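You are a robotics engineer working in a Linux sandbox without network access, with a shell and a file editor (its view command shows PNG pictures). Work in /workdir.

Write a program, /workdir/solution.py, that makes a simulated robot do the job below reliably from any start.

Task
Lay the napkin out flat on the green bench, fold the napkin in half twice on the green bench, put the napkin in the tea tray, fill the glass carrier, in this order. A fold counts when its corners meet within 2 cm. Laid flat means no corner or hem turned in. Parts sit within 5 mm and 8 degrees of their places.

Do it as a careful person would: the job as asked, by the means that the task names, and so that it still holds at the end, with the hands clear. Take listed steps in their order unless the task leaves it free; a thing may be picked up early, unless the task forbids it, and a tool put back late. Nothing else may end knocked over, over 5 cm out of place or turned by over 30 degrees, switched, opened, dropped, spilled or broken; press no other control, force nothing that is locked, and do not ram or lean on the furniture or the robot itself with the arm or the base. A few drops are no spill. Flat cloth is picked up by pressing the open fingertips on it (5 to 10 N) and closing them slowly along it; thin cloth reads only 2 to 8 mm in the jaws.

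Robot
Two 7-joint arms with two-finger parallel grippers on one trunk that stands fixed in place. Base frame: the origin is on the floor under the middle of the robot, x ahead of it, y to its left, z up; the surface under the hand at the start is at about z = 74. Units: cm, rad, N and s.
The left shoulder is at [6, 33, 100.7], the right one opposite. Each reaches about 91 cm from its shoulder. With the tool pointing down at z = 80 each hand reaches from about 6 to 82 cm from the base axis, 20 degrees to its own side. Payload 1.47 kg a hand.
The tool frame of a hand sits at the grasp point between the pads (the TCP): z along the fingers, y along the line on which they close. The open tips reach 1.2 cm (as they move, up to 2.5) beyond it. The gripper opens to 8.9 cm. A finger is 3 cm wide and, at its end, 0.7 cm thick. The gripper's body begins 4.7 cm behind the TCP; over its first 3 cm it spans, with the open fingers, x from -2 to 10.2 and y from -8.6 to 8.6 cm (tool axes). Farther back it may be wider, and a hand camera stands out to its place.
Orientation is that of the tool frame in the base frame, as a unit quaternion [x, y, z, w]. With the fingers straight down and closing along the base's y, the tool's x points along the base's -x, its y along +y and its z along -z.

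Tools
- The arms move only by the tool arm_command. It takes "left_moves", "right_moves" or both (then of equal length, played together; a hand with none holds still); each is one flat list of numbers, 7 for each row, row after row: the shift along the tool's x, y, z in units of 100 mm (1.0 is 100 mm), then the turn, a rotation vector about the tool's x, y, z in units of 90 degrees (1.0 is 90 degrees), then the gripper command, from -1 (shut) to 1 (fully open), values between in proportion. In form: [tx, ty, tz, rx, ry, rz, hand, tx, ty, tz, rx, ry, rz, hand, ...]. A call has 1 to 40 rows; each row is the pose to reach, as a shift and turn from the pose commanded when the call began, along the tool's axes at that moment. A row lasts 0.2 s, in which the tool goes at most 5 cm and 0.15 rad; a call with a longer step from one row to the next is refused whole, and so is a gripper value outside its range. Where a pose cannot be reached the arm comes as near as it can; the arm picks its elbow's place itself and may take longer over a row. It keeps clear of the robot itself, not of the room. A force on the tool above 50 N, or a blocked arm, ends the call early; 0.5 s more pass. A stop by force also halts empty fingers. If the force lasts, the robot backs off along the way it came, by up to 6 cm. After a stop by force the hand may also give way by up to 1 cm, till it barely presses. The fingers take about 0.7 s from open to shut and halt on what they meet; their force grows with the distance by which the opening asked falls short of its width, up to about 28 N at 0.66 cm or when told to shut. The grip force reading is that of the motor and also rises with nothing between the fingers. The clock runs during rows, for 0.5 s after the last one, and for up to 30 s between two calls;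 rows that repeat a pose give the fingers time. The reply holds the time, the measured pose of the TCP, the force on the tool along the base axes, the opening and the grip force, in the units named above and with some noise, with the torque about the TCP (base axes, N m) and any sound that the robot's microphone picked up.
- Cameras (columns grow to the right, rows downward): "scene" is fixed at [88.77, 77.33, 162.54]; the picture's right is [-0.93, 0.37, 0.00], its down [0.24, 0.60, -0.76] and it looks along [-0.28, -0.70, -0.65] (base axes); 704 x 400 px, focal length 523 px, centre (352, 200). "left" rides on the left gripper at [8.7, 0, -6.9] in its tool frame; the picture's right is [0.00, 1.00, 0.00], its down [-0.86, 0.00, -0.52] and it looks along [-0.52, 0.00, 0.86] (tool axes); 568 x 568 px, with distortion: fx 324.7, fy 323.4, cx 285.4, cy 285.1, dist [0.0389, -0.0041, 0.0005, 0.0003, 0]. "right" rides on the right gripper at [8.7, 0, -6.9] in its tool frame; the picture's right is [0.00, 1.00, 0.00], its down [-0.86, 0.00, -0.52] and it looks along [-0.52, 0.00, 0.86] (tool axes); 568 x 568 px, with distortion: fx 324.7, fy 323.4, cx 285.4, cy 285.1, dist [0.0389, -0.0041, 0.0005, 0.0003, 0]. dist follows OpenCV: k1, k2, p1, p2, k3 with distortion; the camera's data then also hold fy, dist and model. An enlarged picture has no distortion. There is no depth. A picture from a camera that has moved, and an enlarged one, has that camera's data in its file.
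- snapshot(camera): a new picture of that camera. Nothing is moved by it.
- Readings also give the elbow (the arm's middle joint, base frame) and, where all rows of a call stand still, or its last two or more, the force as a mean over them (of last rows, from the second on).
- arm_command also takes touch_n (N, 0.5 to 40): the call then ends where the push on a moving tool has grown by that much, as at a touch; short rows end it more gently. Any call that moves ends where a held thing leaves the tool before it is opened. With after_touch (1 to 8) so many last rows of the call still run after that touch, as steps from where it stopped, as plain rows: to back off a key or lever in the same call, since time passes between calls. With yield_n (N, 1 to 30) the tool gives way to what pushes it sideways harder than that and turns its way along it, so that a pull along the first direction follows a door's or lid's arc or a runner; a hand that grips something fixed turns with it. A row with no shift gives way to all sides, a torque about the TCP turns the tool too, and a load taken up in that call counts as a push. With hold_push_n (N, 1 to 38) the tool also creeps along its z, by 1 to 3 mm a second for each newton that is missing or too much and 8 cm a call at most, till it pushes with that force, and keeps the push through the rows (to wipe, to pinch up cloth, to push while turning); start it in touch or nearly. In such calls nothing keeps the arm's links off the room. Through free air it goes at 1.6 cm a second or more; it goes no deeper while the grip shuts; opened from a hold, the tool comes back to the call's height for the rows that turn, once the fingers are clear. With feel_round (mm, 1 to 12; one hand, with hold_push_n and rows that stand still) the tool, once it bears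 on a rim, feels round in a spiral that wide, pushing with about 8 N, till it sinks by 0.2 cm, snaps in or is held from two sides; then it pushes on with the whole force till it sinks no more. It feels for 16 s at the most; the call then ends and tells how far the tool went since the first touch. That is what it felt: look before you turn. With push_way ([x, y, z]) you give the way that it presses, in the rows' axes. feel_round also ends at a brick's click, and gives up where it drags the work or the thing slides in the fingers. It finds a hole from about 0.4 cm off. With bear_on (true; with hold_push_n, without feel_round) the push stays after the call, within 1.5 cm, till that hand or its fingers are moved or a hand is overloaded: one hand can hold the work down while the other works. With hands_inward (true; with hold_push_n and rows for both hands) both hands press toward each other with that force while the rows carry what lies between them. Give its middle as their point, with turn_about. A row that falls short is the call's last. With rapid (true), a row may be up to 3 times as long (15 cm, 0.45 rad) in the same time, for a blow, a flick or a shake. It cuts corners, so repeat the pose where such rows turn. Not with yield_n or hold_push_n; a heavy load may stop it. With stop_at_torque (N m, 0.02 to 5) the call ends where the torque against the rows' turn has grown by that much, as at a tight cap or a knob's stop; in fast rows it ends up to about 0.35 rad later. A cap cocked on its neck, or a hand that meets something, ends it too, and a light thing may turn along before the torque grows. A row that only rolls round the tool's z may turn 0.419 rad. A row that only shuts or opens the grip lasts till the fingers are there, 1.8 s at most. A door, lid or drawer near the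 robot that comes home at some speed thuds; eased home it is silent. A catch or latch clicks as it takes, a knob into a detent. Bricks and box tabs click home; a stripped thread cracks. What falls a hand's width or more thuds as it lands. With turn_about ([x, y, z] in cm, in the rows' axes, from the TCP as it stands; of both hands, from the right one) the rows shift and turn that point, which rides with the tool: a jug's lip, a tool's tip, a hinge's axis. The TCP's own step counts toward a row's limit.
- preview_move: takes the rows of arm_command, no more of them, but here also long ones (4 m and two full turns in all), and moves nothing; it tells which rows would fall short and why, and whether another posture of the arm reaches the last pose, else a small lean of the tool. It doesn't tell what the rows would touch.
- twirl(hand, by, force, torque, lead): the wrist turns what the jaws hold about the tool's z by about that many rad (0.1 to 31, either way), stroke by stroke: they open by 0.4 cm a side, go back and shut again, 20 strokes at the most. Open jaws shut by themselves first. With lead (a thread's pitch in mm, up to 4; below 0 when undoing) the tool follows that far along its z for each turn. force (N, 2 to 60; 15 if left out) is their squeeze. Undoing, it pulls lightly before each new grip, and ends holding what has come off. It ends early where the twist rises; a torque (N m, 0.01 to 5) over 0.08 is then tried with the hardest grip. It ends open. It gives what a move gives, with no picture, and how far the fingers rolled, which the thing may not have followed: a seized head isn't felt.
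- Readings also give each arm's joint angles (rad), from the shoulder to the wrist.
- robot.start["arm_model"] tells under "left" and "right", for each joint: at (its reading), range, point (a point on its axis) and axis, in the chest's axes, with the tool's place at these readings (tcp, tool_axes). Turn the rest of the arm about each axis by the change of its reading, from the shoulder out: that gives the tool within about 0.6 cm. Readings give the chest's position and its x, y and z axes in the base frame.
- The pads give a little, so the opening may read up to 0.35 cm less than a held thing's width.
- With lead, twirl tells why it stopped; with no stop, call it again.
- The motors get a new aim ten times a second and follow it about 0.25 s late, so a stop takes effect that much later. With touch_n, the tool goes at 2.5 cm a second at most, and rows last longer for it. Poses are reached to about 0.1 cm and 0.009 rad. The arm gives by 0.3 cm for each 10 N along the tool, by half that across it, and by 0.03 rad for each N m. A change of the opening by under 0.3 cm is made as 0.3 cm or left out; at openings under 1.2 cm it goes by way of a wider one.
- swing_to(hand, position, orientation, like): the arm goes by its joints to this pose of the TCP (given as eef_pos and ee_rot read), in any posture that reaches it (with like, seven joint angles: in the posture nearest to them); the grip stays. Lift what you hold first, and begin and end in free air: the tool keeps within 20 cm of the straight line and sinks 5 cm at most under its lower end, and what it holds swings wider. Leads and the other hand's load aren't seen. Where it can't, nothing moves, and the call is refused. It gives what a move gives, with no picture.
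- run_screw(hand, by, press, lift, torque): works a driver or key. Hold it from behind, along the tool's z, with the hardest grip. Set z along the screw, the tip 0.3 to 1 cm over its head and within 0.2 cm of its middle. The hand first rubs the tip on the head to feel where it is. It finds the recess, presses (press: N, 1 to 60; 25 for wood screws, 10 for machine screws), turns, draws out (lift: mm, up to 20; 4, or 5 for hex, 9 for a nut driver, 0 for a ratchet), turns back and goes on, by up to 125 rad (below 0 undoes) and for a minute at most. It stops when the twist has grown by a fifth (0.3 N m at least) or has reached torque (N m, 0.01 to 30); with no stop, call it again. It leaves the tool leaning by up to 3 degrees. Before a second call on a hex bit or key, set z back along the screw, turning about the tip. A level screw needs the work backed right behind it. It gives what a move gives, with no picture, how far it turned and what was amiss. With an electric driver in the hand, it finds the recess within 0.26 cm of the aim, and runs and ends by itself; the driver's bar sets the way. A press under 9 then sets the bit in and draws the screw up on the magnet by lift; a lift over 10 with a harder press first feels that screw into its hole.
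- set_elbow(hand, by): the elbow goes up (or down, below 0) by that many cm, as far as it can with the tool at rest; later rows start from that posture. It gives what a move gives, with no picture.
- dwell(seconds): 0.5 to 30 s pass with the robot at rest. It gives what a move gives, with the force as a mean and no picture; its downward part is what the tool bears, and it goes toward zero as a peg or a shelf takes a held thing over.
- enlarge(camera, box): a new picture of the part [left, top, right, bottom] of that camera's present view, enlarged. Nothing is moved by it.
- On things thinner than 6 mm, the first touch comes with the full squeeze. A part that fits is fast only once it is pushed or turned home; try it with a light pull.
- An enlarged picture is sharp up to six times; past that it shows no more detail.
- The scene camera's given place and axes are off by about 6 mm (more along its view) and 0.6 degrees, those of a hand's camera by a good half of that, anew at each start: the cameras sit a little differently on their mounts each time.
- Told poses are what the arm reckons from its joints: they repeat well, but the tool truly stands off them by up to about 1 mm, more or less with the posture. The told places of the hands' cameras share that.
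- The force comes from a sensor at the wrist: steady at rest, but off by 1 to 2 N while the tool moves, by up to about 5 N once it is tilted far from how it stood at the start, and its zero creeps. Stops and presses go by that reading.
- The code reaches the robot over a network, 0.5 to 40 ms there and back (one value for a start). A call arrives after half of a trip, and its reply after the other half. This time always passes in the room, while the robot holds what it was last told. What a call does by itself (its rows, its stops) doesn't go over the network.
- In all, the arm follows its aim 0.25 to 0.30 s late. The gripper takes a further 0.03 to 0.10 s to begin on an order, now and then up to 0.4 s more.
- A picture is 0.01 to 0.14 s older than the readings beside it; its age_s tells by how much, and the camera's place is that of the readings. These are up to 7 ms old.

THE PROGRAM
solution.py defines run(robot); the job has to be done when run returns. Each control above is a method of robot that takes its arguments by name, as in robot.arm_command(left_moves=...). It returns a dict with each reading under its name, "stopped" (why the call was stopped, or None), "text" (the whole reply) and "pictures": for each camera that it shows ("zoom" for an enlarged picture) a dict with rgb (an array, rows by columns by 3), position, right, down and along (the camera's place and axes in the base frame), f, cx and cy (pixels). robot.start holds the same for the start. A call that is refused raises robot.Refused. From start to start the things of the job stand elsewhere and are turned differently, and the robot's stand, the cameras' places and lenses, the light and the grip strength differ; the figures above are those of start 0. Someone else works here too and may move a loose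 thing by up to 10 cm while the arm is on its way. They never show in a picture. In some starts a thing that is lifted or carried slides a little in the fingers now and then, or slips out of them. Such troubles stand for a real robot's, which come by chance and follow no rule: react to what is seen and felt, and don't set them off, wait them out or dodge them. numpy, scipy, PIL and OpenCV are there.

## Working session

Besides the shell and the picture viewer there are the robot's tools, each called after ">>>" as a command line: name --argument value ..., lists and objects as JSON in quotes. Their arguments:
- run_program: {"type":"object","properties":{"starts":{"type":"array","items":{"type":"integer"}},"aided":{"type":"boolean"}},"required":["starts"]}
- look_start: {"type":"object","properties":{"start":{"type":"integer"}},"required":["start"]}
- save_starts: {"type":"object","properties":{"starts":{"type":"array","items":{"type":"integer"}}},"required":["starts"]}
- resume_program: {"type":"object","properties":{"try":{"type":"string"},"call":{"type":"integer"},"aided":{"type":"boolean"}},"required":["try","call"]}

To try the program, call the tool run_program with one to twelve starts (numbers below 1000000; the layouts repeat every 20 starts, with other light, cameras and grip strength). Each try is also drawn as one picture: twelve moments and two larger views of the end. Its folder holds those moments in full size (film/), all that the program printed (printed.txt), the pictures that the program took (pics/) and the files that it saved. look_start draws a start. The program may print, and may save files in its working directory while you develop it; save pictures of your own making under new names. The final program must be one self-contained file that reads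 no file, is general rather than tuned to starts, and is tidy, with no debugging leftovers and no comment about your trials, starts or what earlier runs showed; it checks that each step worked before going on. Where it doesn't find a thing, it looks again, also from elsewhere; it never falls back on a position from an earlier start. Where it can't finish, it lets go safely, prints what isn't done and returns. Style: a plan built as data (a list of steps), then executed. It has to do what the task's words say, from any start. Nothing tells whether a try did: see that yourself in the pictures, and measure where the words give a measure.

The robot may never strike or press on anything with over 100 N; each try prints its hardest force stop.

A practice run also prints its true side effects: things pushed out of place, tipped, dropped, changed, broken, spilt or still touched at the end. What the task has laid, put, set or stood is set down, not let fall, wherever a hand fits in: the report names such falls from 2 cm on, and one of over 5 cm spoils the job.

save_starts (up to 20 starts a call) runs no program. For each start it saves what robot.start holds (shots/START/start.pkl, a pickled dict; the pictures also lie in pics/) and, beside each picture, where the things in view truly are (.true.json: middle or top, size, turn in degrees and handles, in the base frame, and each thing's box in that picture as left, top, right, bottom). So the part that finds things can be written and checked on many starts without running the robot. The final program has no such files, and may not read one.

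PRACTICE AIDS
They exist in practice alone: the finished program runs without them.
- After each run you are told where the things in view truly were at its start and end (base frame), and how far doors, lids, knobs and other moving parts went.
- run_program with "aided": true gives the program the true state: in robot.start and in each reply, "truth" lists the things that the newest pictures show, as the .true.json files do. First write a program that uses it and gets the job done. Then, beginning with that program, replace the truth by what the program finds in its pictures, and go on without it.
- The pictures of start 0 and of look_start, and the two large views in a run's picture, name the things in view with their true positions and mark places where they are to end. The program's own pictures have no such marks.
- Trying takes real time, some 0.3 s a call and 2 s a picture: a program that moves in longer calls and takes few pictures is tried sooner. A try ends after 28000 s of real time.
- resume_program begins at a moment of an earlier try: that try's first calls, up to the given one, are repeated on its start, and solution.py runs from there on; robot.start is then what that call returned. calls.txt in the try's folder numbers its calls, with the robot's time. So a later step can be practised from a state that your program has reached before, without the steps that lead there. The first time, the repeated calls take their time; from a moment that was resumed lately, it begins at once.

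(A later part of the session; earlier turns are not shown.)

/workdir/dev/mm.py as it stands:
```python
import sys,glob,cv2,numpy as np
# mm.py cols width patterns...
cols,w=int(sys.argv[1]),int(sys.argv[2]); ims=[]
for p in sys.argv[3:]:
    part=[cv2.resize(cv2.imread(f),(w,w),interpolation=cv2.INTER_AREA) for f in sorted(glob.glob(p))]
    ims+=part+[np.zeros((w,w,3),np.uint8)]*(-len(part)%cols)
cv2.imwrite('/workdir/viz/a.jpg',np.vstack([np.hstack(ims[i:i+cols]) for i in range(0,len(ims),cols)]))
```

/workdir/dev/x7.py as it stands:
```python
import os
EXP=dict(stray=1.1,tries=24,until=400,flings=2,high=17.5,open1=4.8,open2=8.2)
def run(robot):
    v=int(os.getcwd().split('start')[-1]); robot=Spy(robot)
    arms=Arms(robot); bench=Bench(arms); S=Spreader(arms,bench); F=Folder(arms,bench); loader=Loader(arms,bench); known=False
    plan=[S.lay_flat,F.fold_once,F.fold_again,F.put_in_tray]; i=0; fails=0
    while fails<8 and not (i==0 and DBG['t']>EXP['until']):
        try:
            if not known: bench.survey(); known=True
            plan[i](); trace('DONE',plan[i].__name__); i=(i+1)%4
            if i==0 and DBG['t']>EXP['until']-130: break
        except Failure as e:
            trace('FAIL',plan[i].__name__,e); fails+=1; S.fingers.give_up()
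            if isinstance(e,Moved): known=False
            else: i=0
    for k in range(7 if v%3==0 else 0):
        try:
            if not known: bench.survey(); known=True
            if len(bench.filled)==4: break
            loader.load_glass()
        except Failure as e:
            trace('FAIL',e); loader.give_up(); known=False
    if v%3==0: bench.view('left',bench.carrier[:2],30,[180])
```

>>> resume_program --try "037_start69" --call 105 --aided true

```text
start 69: the program ran to its end; ended at 251 s after 21 calls; force stops 0; side effects: none; picture: runs/045_start69/film.png
truly, at the start (base frame, cm): napkin middle [42.0, -25.0, 76.1], its own corners [[43.4, -23.5, 74.1], [32.5, -30.2, 74.6], [36.4, -22.5, 75.2], [43.2, -27.6, 78.9]], 17% lying open; green bench top [59.8, -24.8, 74.0], turned -90.0 degrees; tea tray top [42.1, -54.4, 74.4], turned -89.0 degrees; glass carrier middle [51.4, 2.5, 80.7], turned -54.0 degrees; chai glass middle [25.8, -1.6, 78.0], turned -100.0 degrees; chai glass middle [29.4, 10.1, 78.0], turned -112.0 degrees; chai glass middle [36.7, 0.2, 78.0], turned -89.0 degrees; chai glass middle [37.6, 7.6, 78.0], turned -95.0 degrees; tea tray middle [42.1, -54.4, 75.1], turned -89.0 degrees
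truly, at the end (base frame, cm): napkin middle [41.6, -52.9, 74.8], its own corners [[46.6, -42.7, 76.6], [48.2, -44.6, 74.5], [50.5, -47.1, 74.5], [47.5, -42.8, 76.3]], 30% lying open; green bench top [59.8, -24.8, 74.0], turned -90.0 degrees; tea tray top [42.2, -55.1, 74.4], turned -89.0 degrees; glass carrier middle [51.4, 2.5, 80.7], turned -54.0 degrees; chai glass middle [29.4, 10.1, 78.0], turned -112.0 degrees; chai glass middle [36.7, 0.2, 78.0], turned -89.0 degrees; chai glass middle [37.6, 7.6, 78.0], turned -95.0 degrees; tea tray middle [42.2, -55.1, 75.1], turned -89.0 degrees
```

>>> resume_program --try "037_start69" --call 105 --aided true

```text
start 69: the program ran to its end; ended at 239 s after 24 calls; force stops 0; side effects: none; picture: runs/046_start69/film.png
truly, at the start (base frame, cm): napkin middle [42.0, -25.0, 76.1], its own corners [[43.4, -23.5, 74.1], [32.5, -30.2, 74.6], [36.4, -22.5, 75.2], [43.2, -27.6, 78.9]], 17% lying open; green bench top [59.8, -24.8, 74.0], turned -90.0 degrees; tea tray top [42.1, -54.4, 74.4], turned -89.0 degrees; glass carrier middle [51.4, 2.5, 80.7], turned -54.0 degrees; chai glass middle [25.8, -1.6, 78.0], turned -100.0 degrees; chai glass middle [29.4, 10.1, 78.0], turned -112.0 degrees; chai glass middle [36.7, 0.2, 78.0], turned -89.0 degrees; chai glass middle [37.6, 7.6, 78.0], turned -95.0 degrees; tea tray middle [42.1, -54.4, 75.1], turned -89.0 degrees
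truly, at the end (base frame, cm): napkin middle [42.2, -51.7, 75.0], its own corners [[46.6, -40.8, 78.0], [47.9, -42.2, 76.9], [52.3, -50.0, 74.5], [47.0, -42.3, 77.2]], 30% lying open; green bench top [59.8, -24.8, 74.0], turned -90.0 degrees; tea tray top [42.2, -55.0, 74.4], turned -89.0 degrees; glass carrier middle [51.4, 2.5, 80.7], turned -54.0 degrees; chai glass middle [25.8, -1.6, 78.0], turned -100.0 degrees; chai glass middle [29.4, 10.1, 78.0], turned -112.0 degrees; chai glass middle [36.7, 0.2, 78.0], turned -89.0 degrees; chai glass middle [37.6, 7.6, 78.0], turned -95.0 degrees; tea tray middle [42.2, -55.0, 75.1], turned -89.0 degrees
```

```bash
cd /workdir; for d in runs/045* runs/046*; do echo $d; grep -v "^ \[\|seen" $d/log.txt | cut -c1-200; done; python3 dev/mm.py 6 240 'runs/045*/d0[234568]*.jpg' 'runs/046*/d0[234568]*.jpg'
```

```text
runs/045_start69
210 VARIANT 3.0 30 0.5 1
220 fold2 call 6 [[47.6, -18.5, 74.1], [48.3, -20.4, 74.1], [48.9, -19.5, 74.1], [48.8, -19.2, 74.1]] 0.27 75.9 pairs [0.32 1.08 2.02]
220 frame [40.78 -27.78] 273.18 [17.11 17.22] area 0.26 mid [[40.9, -27.8, 74.3]]
220 front [40.78 -36.33] base [41.2 -32.1]
225 round 4.95 0.2 77.75 [[47.6, -18.5, 74.1], [48.3, -20.4, 74.1], [48.9, -19.5, 74.1], [48.8, -19.1, 74.1]]
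236 shut 0.21 0.2 77.78 [[47.8, -18.1, 74.1], [48.5, -20.0, 74.1], [49.0, -19.1, 74.2], [49.0, -18.7, 74.1]]
238 hung call 13 [[46.2, -28.3, 74.1], [47.3, -30.8, 74.1], [49.6, -32.4, 74.8], [47.6, -28.9, 74.1]] 0.11 90.5 pairs [1.52 1.92 5.37]
238 hung 0.21 [0.3 0.2 0.] [[46.2 -28.3 74.1]
242 landed call 15 [[46.6, -42.0, 76.6], [48.1, -43.9, 74.5], [50.5, -46.4, 74.5], [47.4, -42.1, 76.3]] 0.29 77.3 pairs [0.86 2.64 6.24]
242 MOVED tea tray [42.2, -55.1, 75.1] 0 call 16
246 pressed [[0., 1.2, 2.2]] [[46.6, -42.7, 76.6], [48.2, -44.6, 74.5], [50.5, -47.1, 74.5], [47.5, -42.8, 76.3]]
251 tray now [42.19 -55.02 0.66] [42.1 -54.26 0.86]
251 tray call 21 [[46.6, -42.7, 76.6], [48.2, -44.6, 74.5], [50.5, -47.1, 74.5], [47.5, -42.8, 76.3]] 0.3 77.0 pairs [0.95 2.64 6.24]
251 frame [41.75 -52.98] 280.77 [19. 17.61] area 0.28 mid [[41.6, -52.9, 74.8]]
runs/046_start69
210 VARIANT 0 0 0.5 1
214 !! left hand out of reach, approached as far as the arm can: row 2 (row 2: the arm would meet the other arm; short by 1.5 cm and 0.0 rad) [34.87 -31.97 94. 0.35 27.77 0.32 3.]
214 !! left hand out of reach, approached as far as the arm can: row 1 (row 1: the arm would meet the other arm; short by 8.6 cm and 0.14 rad) [38. 36. 102. 60. 0. 0. 3.]
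215 !! left hand out of reach, approached as far as the arm can: row 1 (row 1: the arm would meet the other arm; short by 1.4 cm and 0.0 rad) [34.85 -31.92 94. 0.35 27.77 0.32 3.]
216 !! left hand out of reach, approached as far as the arm can: row 1 (row 1: the arm would meet the other arm; short by 8.6 cm and 0.14 rad) [38. 36. 102. 60. 0. 0. 3.]
221 fold2 call 10 [[48.0, -18.5, 74.1], [48.6, -20.5, 74.1], [49.3, -19.5, 74.1], [49.2, -19.1, 74.1]] 0.26 76.3 pairs [0.41 1.22 2.09]
221 frame [40.75 -27.39] 271.39 [17.16 17.21] area 0.26 mid [[40.9, -27.4, 74.4]]
221 front [40.75 -35.97] base [41.2 -32.1]
224 round 4.95 0.7 77.0 [[48.0, -18.8, 74.1], [48.6, -20.7, 74.1], [49.3, -19.8, 74.1], [49.3, -19.4, 74.1]]
226 shut 0.72 1.2 77.08 [[48.1, -18.6, 74.1], [48.7, -20.5, 74.1], [48.9, -21.0, 74.3], [49.1, -19.7, 74.1]]
228 hung call 17 [[47.0, -26.1, 74.1], [48.0, -28.1, 74.1], [50.9, -31.6, 77.9], [48.2, -27.8, 74.1]] 0.14 90.7 pairs [0.36 2.08 7.74]
228 hung 0.69 [0.1 0.3 -0.1] [[47. -26.1 74.1]
233 landed call 19 [[46.6, -40.2, 78.0], [47.8, -41.7, 76.9], [52.1, -49.4, 74.5], [47.0, -41.8, 77.2]] 0.3 78.8 pairs [0.86 1.83 11.28]
236 pressed [[-0.1, 1.8, 2.9]] [[46.6, -40.8, 78.0], [47.9, -42.2, 76.9], [52.3, -50.0, 74.5], [47.0, -42.3, 77.2]]
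239 tray now [42.13 -54.91 0.68] [42.1 -54.26 0.86]
239 tray call 24 [[46.6, -40.8, 78.0], [47.9, -42.2, 76.9], [52.3, -50.0, 74.5], [47.0, -42.3, 77.2]] 0.3 78.5 pairs [0.95 1.75 11.37]
239 frame [42. -51.89] 284.54 [20.73 17.17] area 0.29 mid [[42.2, -51.7, 75.0]]
```

View /workdir/viz/a.jpg

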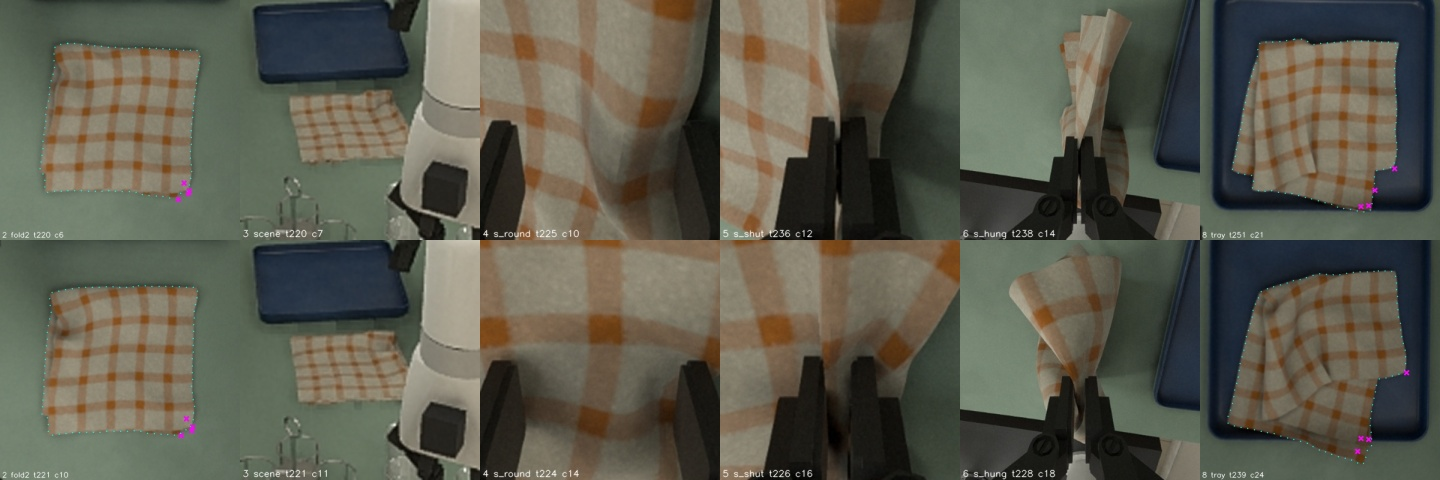

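```bash
cd /workdir; wc -l parts/*.py dev/build.py dev/x7.py dev/x9.py dev/r*.py dev/dbg.py; cat dev/build.py; cat parts/p1_geometry.py
```

```text
    89 parts/p1_geometry.py
    90 parts/p2_view.py
   177 parts/p3_cloth.py
   154 parts/p4_things.py
   315 parts/p5_arms.py
   177 parts/p6_bench.py
   148 parts/p7_pinch.py
   282 parts/p8_napkin.py
   132 parts/p9_fold.py
   115 parts/pa_glasses.py
     8 dev/build.py
    23 dev/x7.py
    34 dev/x9.py
    17 dev/r0.py
    11 dev/r1.py
    11 dev/r2.py
    18 dev/r3.py
    28 dev/r4.py
    16 dev/r4lib.py
    14 dev/r5.py
    25 dev/r6.py
    31 dev/room.py
    55 dev/dbg.py
  1970 total
import sys,glob,re
# build.py final | build.py dev [extra.py]
src=''.join(open(f).read() for f in sorted(glob.glob('/workdir/parts/p*.py')))
if sys.argv[1]=='final':
    src='\n'.join(l for l in src.split('\n') if not l.endswith('# DBG')).rstrip()+'\n'
else:
    src+=open('/workdir/dev/draw.py').read()+open('/workdir/dev/dbg.py').read()+''.join(open(f).read() for f in sys.argv[2:])
compile(src,'s','exec'); open('/workdir/solution.py','w').write(src); print(len(src.split('\n')),'lines')
"""Lay a napkin flat, fold it twice, put it in the tea tray and fill the glass carrier.

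Lengths are in cm and angles in degrees, all in the robot's base frame.
"""
import itertools
import math
from dataclasses import dataclass, replace
from functools import cached_property

import cv2
import numpy as np
from scipy import ndimage, optimize
from scipy.interpolate import RBFInterpolator
from scipy.spatial import cKDTree
from scipy.spatial.transform import Rotation

# ---------------------------------------------------------------- sizes
BENCH = 74.0                        # height of the bench top
NAPKIN = 33.5                       # side of the napkin
CHECK, STRIPE = 3.35, 0.92          # period of its checks, width of a stripe
TRAY_HALF, TRAY_BASE, TRAY_ROUND = 12.4, 12.0, 1.8      # half widths, corner radius
TRAY_RIM, TRAY_FLOOR = BENCH + 2.2, BENCH + 0.4
GLASS_RADIUS, GLASS_RIM = 2.7, BENCH + 8.0
RING_RADIUS, RING_OFFSET, RING_HEIGHT = 2.76, 5.2, BENCH + 4.55
WIRE, FLOOR_RADIUS, HANDLE_TOP = 0.16, 3.0, BENCH + 13.3

SHOULDER = {"left": np.array([6.0, 33.0, 100.7]), "right": np.array([6.0, -33.0, 100.7])}
HANDS = tuple(SHOULDER)
SIDE = {"left": 1, "right": -1}
CLEAR = BENCH + 20.0                # a hand travels over everything at this height
OPEN = 8.9                          # widest opening of the jaws
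CAMERA = np.array([8.7, 0.0, -6.9])  # place of a hand's camera in its tool frame


class Failure(Exception):
    """A step could not be done."""


class Moved(Failure):
    """Something is no longer where it was last seen."""


# ---------------------------------------------------------------- geometry
def unit(angle):
    """Unit vector(s) in the plane of the bench."""
    return np.stack([np.cos(np.radians(angle)), np.sin(np.radians(angle))], -1)


def heading(vector):
    return np.degrees(np.arctan2(vector[..., 1], vector[..., 0]))


def norm(vector):
    return np.linalg.norm(vector, axis=-1)


def wrap(angle, period=360.0):
    return (angle + period / 2) % period - period / 2


def turned(vector, angle):
    return norm(vector) * unit(heading(vector) + angle)


def between(start, goal, share):
    return start + share * (goal - start)


def at_height(xy, z):
    xy = np.asarray(xy, float)
    return np.concatenate([xy, np.broadcast_to(z, xy.shape[:-1])[..., None]], -1)


def crossing(point_a, way_a, point_b, way_b):
    """Where two lines in the plane meet."""
    return point_a + way_a * np.linalg.solve(np.array([way_a, -way_b]).T, point_b - point_a)[0]


def square(centre, turn, half):
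    """Corners of a square: near left, near right, far right, far left at turn 0."""
    return centre + half * math.sqrt(2) * unit(turn + np.array([135.0, 225.0, 315.0, 45.0]))


def square_distance(xy, centre, turn, half):
    """Signed distance of points from a square's outline, below 0 inside."""
    local = np.abs((xy - centre) @ unit(turn + np.array([0.0, 90.0])).T) - half
    return norm(np.maximum(local, 0)) + np.minimum(local.max(-1), 0)
```

```bash
cd /workdir; cat parts/p5_arms.py
```

```text
# ---------------------------------------------------------------- poses of a hand
@dataclass(frozen=True)
class Pose:
    """A hand's pose. The jaws close across yaw; lean is the way the fingers point off the vertical."""
    x: float
    y: float
    z: float
    yaw: float = 90.0
    lean_x: float = 0.0
    lean_y: float = 0.0
    grip: float = OPEN

    @property
    def xy(self):
        return np.array([self.x, self.y])

    @property
    def place(self):
        return np.array([self.x, self.y, self.z])

    @property
    def lean(self):
        return np.array([self.lean_x, self.lean_y])

    @cached_property
    def axes(self):
        tilt = cv2.Rodrigues(np.radians([self.lean_y, -self.lean_x, 0.0]))[0]
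        cos, sin = unit(self.yaw)
        return tilt @ np.array([[-cos, -sin, 0], [-sin, cos, 0], [0, 0, -1]])

    @property
    def tip(self):
        """The point between the fingertips."""
        return self.place + tip_length(self.grip) * self.axes[:, 2]

    @property
    def numbers(self):
        return np.array([self.x, self.y, self.z, self.yaw, self.lean_x, self.lean_y, self.grip])

    def but(self, xy=None, lean=None, **changes):
        if xy is not None:
            changes.update(x=xy[0], y=xy[1])
        if lean is not None:
            changes.update(lean_x=lean[0], lean_y=lean[1])
        return replace(self, **changes)

    def raised(self, height):
        return self.but(z=self.z + height)

    def over(self, height, surface=BENCH):
        """The same pose with the lowest point of the fingertips that high over a surface."""
        down = np.abs(self.axes[2])
        return self.but(z=surface + height + down @ [1.0, self.grip / 2 + 0.5, tip_length(self.grip)])

    def tip_at(self, xy):
        """The same pose with the point between the fingertips over xy."""
        return self.but(xy=xy - tip_length(self.grip) * self.axes[:2, 2])


def tip_length(grip):
    """How far the fingertips reach beyond the TCP."""
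    return np.interp(grip, (0, 2, 4.5, 6, 7.5, OPEN), (2.55, 2.55, 2.4, 2.15, 1.75, 1.2))


def wrist_of(hand, pose):
    along = pose.axes[:, 2]
    flange = pose.place - 24.7 * along
    across = SHOULDER[hand] - flange
    across = across - (across @ along) * along
    return flange + 7.6 * across / norm(across)


def bearing(hand, xy):
    return heading(xy - SHOULDER[hand][:2])


def elbow_of(hand, wrist):
    """The place of the elbow when it stands straight up between shoulder and wrist."""
    span = norm(wrist - SHOULDER[hand])
    way = (wrist - SHOULDER[hand]) / span
    up = np.array([0, 0, 1.0]) - way[2] * way
    along = np.clip((span ** 2 + 29.8 ** 2 - 35.1 ** 2) / (2 * span), -29.8, 29.8)
    return SHOULDER[hand] + along * way + math.sqrt(29.8 ** 2 - along ** 2) * up / norm(up)


def within_reach(hand, pose):
    """Whether the arm takes this pose: wrist bent, last joint inside its range, camera off the bench."""
    wrist = wrist_of(hand, pose)
    forearm = wrist - elbow_of(hand, wrist)
    return (14 < norm(wrist - SHOULDER[hand]) < 62.7 and forearm @ pose.axes[:, 2] < 0.9 * norm(forearm)
            and norm((wrist - SHOULDER[hand])[:2]) > 10 and norm(pose.xy - SHOULDER[hand][:2]) > 24
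            and 22 < pose.yaw - bearing(hand, pose.xy) < 338
            and pose.z + pose.axes[2] @ (10.9, 0, -6.3) > BENCH + 1.8)


def leant_to_reach(hand, pose):
    """The pose with as much outward lean added as the arm needs to reach it."""
    for extra in range(0, 60, 2):
        leant = pose.but(lean=pose.lean + extra * unit(bearing(hand, pose.xy)))
        if norm(wrist_of(hand, leant) - SHOULDER[hand]) < 61.5 or norm(leant.lean) > 52:
            break
    return leant


def tips_pose(hand, xy, height, yaw, grip=0.0, lean=(0, 0)):
    """The pose that has the fingertips this high over xy, leaning outward if the reach asks for it."""
    for extra in range(0, 60, 2):
        pose = Pose(0, 0, 0, yaw, *(lean + extra * unit(bearing(hand, xy))), grip).over(height).tip_at(xy)
        if norm(wrist_of(hand, pose) - SHOULDER[hand]) < 61.5 or norm(pose.lean) > 52:
            break
    return pose


def hand_points(pose):
    """Points that fill the shape of the fingers, the gripper and its camera."""
    half, tip = pose.grip / 2, tip_length(pose.grip)
    flare = 5.0 + 0.8 * half
    boxes = [((-2.3, 2.3), (-flare, flare), (-8, -4.4)), ((-3.7, 3.7), (-5.2, 5.2), (-15, -8)),
             ((-5.6, -3.7), (-2.5, 2.5), (-12, -7.7)), ((7.4, 10.9), (-1.5, 1.5), (-10, -6.3)),
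             ((3.7, 9), (0, 0), (-12, -12))]
    for side in (-1, 1):
        boxes += [((-1.5, 1.5), (side * half, side * (half + 0.7)), (tip - 0.8, tip)),
                  ((-1.5, 1.5), (side * half, side * (half + 1.4)), (-1.5, tip - 0.8)),
                  ((-1.8, 1.8), (side * half, side * (half + 3.0)), (-4.4, -2.5))]
    points = [np.stack(np.meshgrid(*[np.linspace(a, b, 1 + math.ceil(abs(b - a) / 1.6)) for a, b in box]), -1)
              for box in boxes]
    return pose.place + np.vstack([box.reshape(-1, 3) for box in points]) @ pose.axes.T


def arm_points(hand, pose):
    """Points along the middle of the wrist and the forearm, with the elbow up."""
    wrist = wrist_of(hand, pose)
    stem = pose.place - np.arange(16, 29, 3)[:, None] * pose.axes[:, 2]
    return np.vstack([stem, np.linspace(wrist, elbow_of(hand, wrist), 12)])


def gap_between(poses):
    """The least distance between the two arms."""
    parts = [[(hand_points(poses[hand]), 0.3), (arm_points(hand, poses[hand]), 5.0)] for hand in HANDS]
    return min(cKDTree(a).query(b)[0].min() - ra - rb for (a, ra), (b, rb) in itertools.product(*parts))


def leant_apart(poses):
    """Poses with the wrists leant to their own sides, as far as is needed to keep the arms apart."""
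    for extra in range(0, 36, 4):
        leant = {hand: leant_to_reach(hand, pose.but(lean_y=pose.lean_y - extra * SIDE[hand]))
                 for hand, pose in poses.items()}
        if len(poses) < 2 or gap_between(leant) > 6:
            break
    return leant


def clearance(pose, posts):
    """The least distance of a hand from upright cylinders, given as rows (x, y, radius, top)."""
    points = hand_points(pose)[:, None]
    beside, above = norm(points[..., :2] - posts[:, :2]) - posts[:, 2], points[..., 2] - posts[:, 3]
    outside = np.hypot(np.maximum(beside, 0), np.maximum(above, 0))
    return (outside + np.minimum(np.maximum(beside, above), 0)).min(initial=99.0)


# ---------------------------------------------------------------- moving the arms
class Arms:
    """Moves both arms through poses and keeps their newest readings."""

    def __init__(self, robot):
        self.robot, self.reading = robot, robot.start
        self.grip = {hand: self.width(hand) if robot.start[hand + "_gripper_force"] < 8 else 0.0
                     for hand in HANDS}
        self.mounts = {hand: np.zeros(6) for hand in HANDS}
        self.aside = {"left": 36.0, "right": -45.0}     # y at which an idle hand waits

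    def width(self, hand):
        return self.reading[hand + "_gripper_width"]

    def holds(self, hand):
        """Whether a hand is shut on something."""
        return self.grip[hand] == 0 and self.width(hand) > 0.07

    def force(self, hand):
        return np.array(self.reading[hand + "_wrist_force"])

    def pose(self, hand):
        place = np.array(self.reading[hand + "_eef_pos"], float)
        axes = Rotation.from_quat(self.reading[hand + "_ee_rot"]).as_matrix()
        lean = axes[:2, 2] / np.sinc(np.arccos(np.clip(-axes[2, 2], -1, 1)) / np.pi) * 180 / np.pi
        yaw = -heading((Pose(0, 0, 0, 0, *lean).axes.T @ axes)[:2, 0])
        roll = np.degrees(self.reading[hand + "_joint angles"][6]) * SIDE[hand]
        rough = bearing(hand, place[:2]) + 180 + roll
        return Pose(*place, rough + wrap(yaw - rough), *lean, self.grip[hand])

    def look(self, hand):
        return View(self.robot.snapshot(camera=hand)["pictures"][hand], self.mounts[hand])

    def move(self, *stops, step=4.5, fast=False, **options):
        """Go through stops, each a dict of poses by hand, with "step" for its own cm per row.

        Returns why the move was stopped, or None.
        """
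        now = {hand: self.pose(hand).numbers for hand in HANDS if any(hand in stop for stop in stops)}
        rows = []
        for stop in stops:
            goal = {hand: stop[hand].numbers if hand in stop else now[hand] for hand in now}
            count = stop.get("rows", 1)
            for hand in now:
                change = goal[hand] - now[hand]
                count = max(count, math.ceil(norm(change[:3]) / stop.get("step", 9.0 if fast else step)),
                            math.ceil(norm(change[3:6]) / (20 if fast else 7.5)))
            rows += [{hand: Pose(*(now[hand] + (goal[hand] - now[hand]) * (k + 1) / count)) for hand in now}
                     for k in range(count)]
            now = goal
        while rows:
            count = 1
            while count < min(len(rows), 40) and all(
                    np.abs(pose.numbers - rows[0][hand].numbers)[3:6].sum() < 150
                    for hand, pose in rows[count].items()):
                count += 1
            part, rows = rows[:count], rows[count:]
            moves = {hand + "_moves": [number for row in part for number in self.row(hand, row[hand])]
                     for hand in now}
            try:
                self.reading = self.robot.arm_command(**moves, **options, **({"rapid": True} if fast else {}))
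            except self.robot.Refused as refusal:
                trace("refused", refusal)  # DBG
                return str(refusal)
            trace_move(self, part[-1])  # DBG
            self.grip.update({hand: pose.grip for hand, pose in part[-1].items()})
            if self.reading["stopped"]:
                return self.reading["stopped"]
            if "out of reach" in self.reading["text"]:
                return "out of reach"
        return None

    def row(self, hand, goal):
        """A pose as a row of arm_command."""
        now = self.pose(hand)
        turn = Rotation.from_matrix(now.axes.T @ goal.axes).as_rotvec()
        numbers = [*((goal.place - now.place) @ now.axes / 10), *(turn / (np.pi / 2)),
                   np.clip(2 * goal.grip / OPEN - 1, -1, 1)]
        return [float(number) for number in numbers]

    def arrived(self, poses, slack=0.5):
        return all(norm(self.pose(hand).place - pose.place) < slack
                   and norm((self.pose(hand).numbers - pose.numbers)[3:6]) < 4 for hand, pose in poses.items())

    def untwist(self, hand):
        """Swing an arm whose joints have drifted back to the posture with the elbow straight up."""
        joints = self.reading[hand + "_joint angles"]
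        if self.holds(hand) or abs(joints[2]) < 0.7 and abs(joints[4]) < 1.4 and joints[5] > 0:
            return
        pose, side = self.pose(hand), SIDE[hand]
        way = bearing(hand, pose.xy)
        pose = pose.but(z=max(pose.z, CLEAR + 4), yaw=np.clip(pose.yaw, way + 40, way + 320))
        pose = leant_to_reach(hand, pose)
        like = np.radians([-side * way, 0, 0, 120, 0, 70, side * (pose.yaw - way - 180)])
        try:
            self.reading = self.robot.swing_to(hand=hand, position=pose.place.tolist(), like=like.tolist(),
                                               orientation=Rotation.from_matrix(pose.axes).as_quat().tolist())
            trace_move(self, {hand: pose})  # DBG
        except self.robot.Refused as refusal:
            trace("refused swing", refusal)  # DBG
            return

    def least_gap(self, *stops):
        """The least distance between the arms on the way through stops."""
        now, gaps = {hand: self.pose(hand) for hand in HANDS}, []
        for stop in stops:
            goal = {**now, **stop}
            gaps += [gap_between({hand: Pose(*between(now[hand].numbers, goal[hand].numbers, share))
                                  for hand in HANDS}) for share in np.linspace(0, 1, 7)[1:]]
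            now = goal
        return min(gaps)

    def route(self, poses):
        """Stops that lead to poses and keep the arms apart, by a bow to the side if need be; or None."""
        now = {hand: self.pose(hand) for hand in HANDS}
        need = min(5.0, gap_between(now), max(1.5, gap_between({**now, **poses}))) - 0.5
        for bow in (0, 8, 16):
            wide = [{hand: leant_to_reach(hand, ends[hand].but(y=ends[hand].y + bow * SIDE[hand]))
                     for hand in poses} for ends in (now, poses)]
            stops = wide * bool(bow) + [poses]
            if self.least_gap(*stops) > need:
                return stops
        trace("   no route", self.least_gap(poses), need)  # DBG
        return None

    def park(self, hand):
        """Take a hand to the side, out of the other hand's way."""
        pose = Pose(38, self.aside[hand], CLEAR + 8, np.clip(self.pose(hand).yaw, 60, 270), grip=self.grip[hand])
        if norm(self.pose(hand).place - pose.place) > 2:
            self.travel({hand: pose}, make_way=False)

    def travel(self, poses, make_way=True):
        """Take hands to poses, over everything on the bench. Returns whether they got there."""
        high = poses
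        if any(pose.z < CLEAR for pose in poses.values()):
            high = leant_apart({hand: pose.but(z=max(pose.z, CLEAR)) for hand, pose in poses.items()})
        for _ in range(2):
            low = {hand: self.pose(hand) for hand in poses if self.pose(hand).z < CLEAR - 0.5}
            if low:
                self.move(leant_apart({hand: pose.but(z=CLEAR) for hand, pose in low.items()}), fast=True)
            for hand in HANDS:
                if make_way and hand not in poses and not self.holds(hand) and self.least_gap(high, poses) < 12:
                    self.park(hand)
            for hand in poses:
                self.untwist(hand)
            stops = self.route(high)
            if stops is None:
                return False
            if high != poses:
                stops += [high, {**poses, "step": 5.0}]
            if self.move(*stops, fast=True) is None and self.arrived(poses):
                return True
        return False
```

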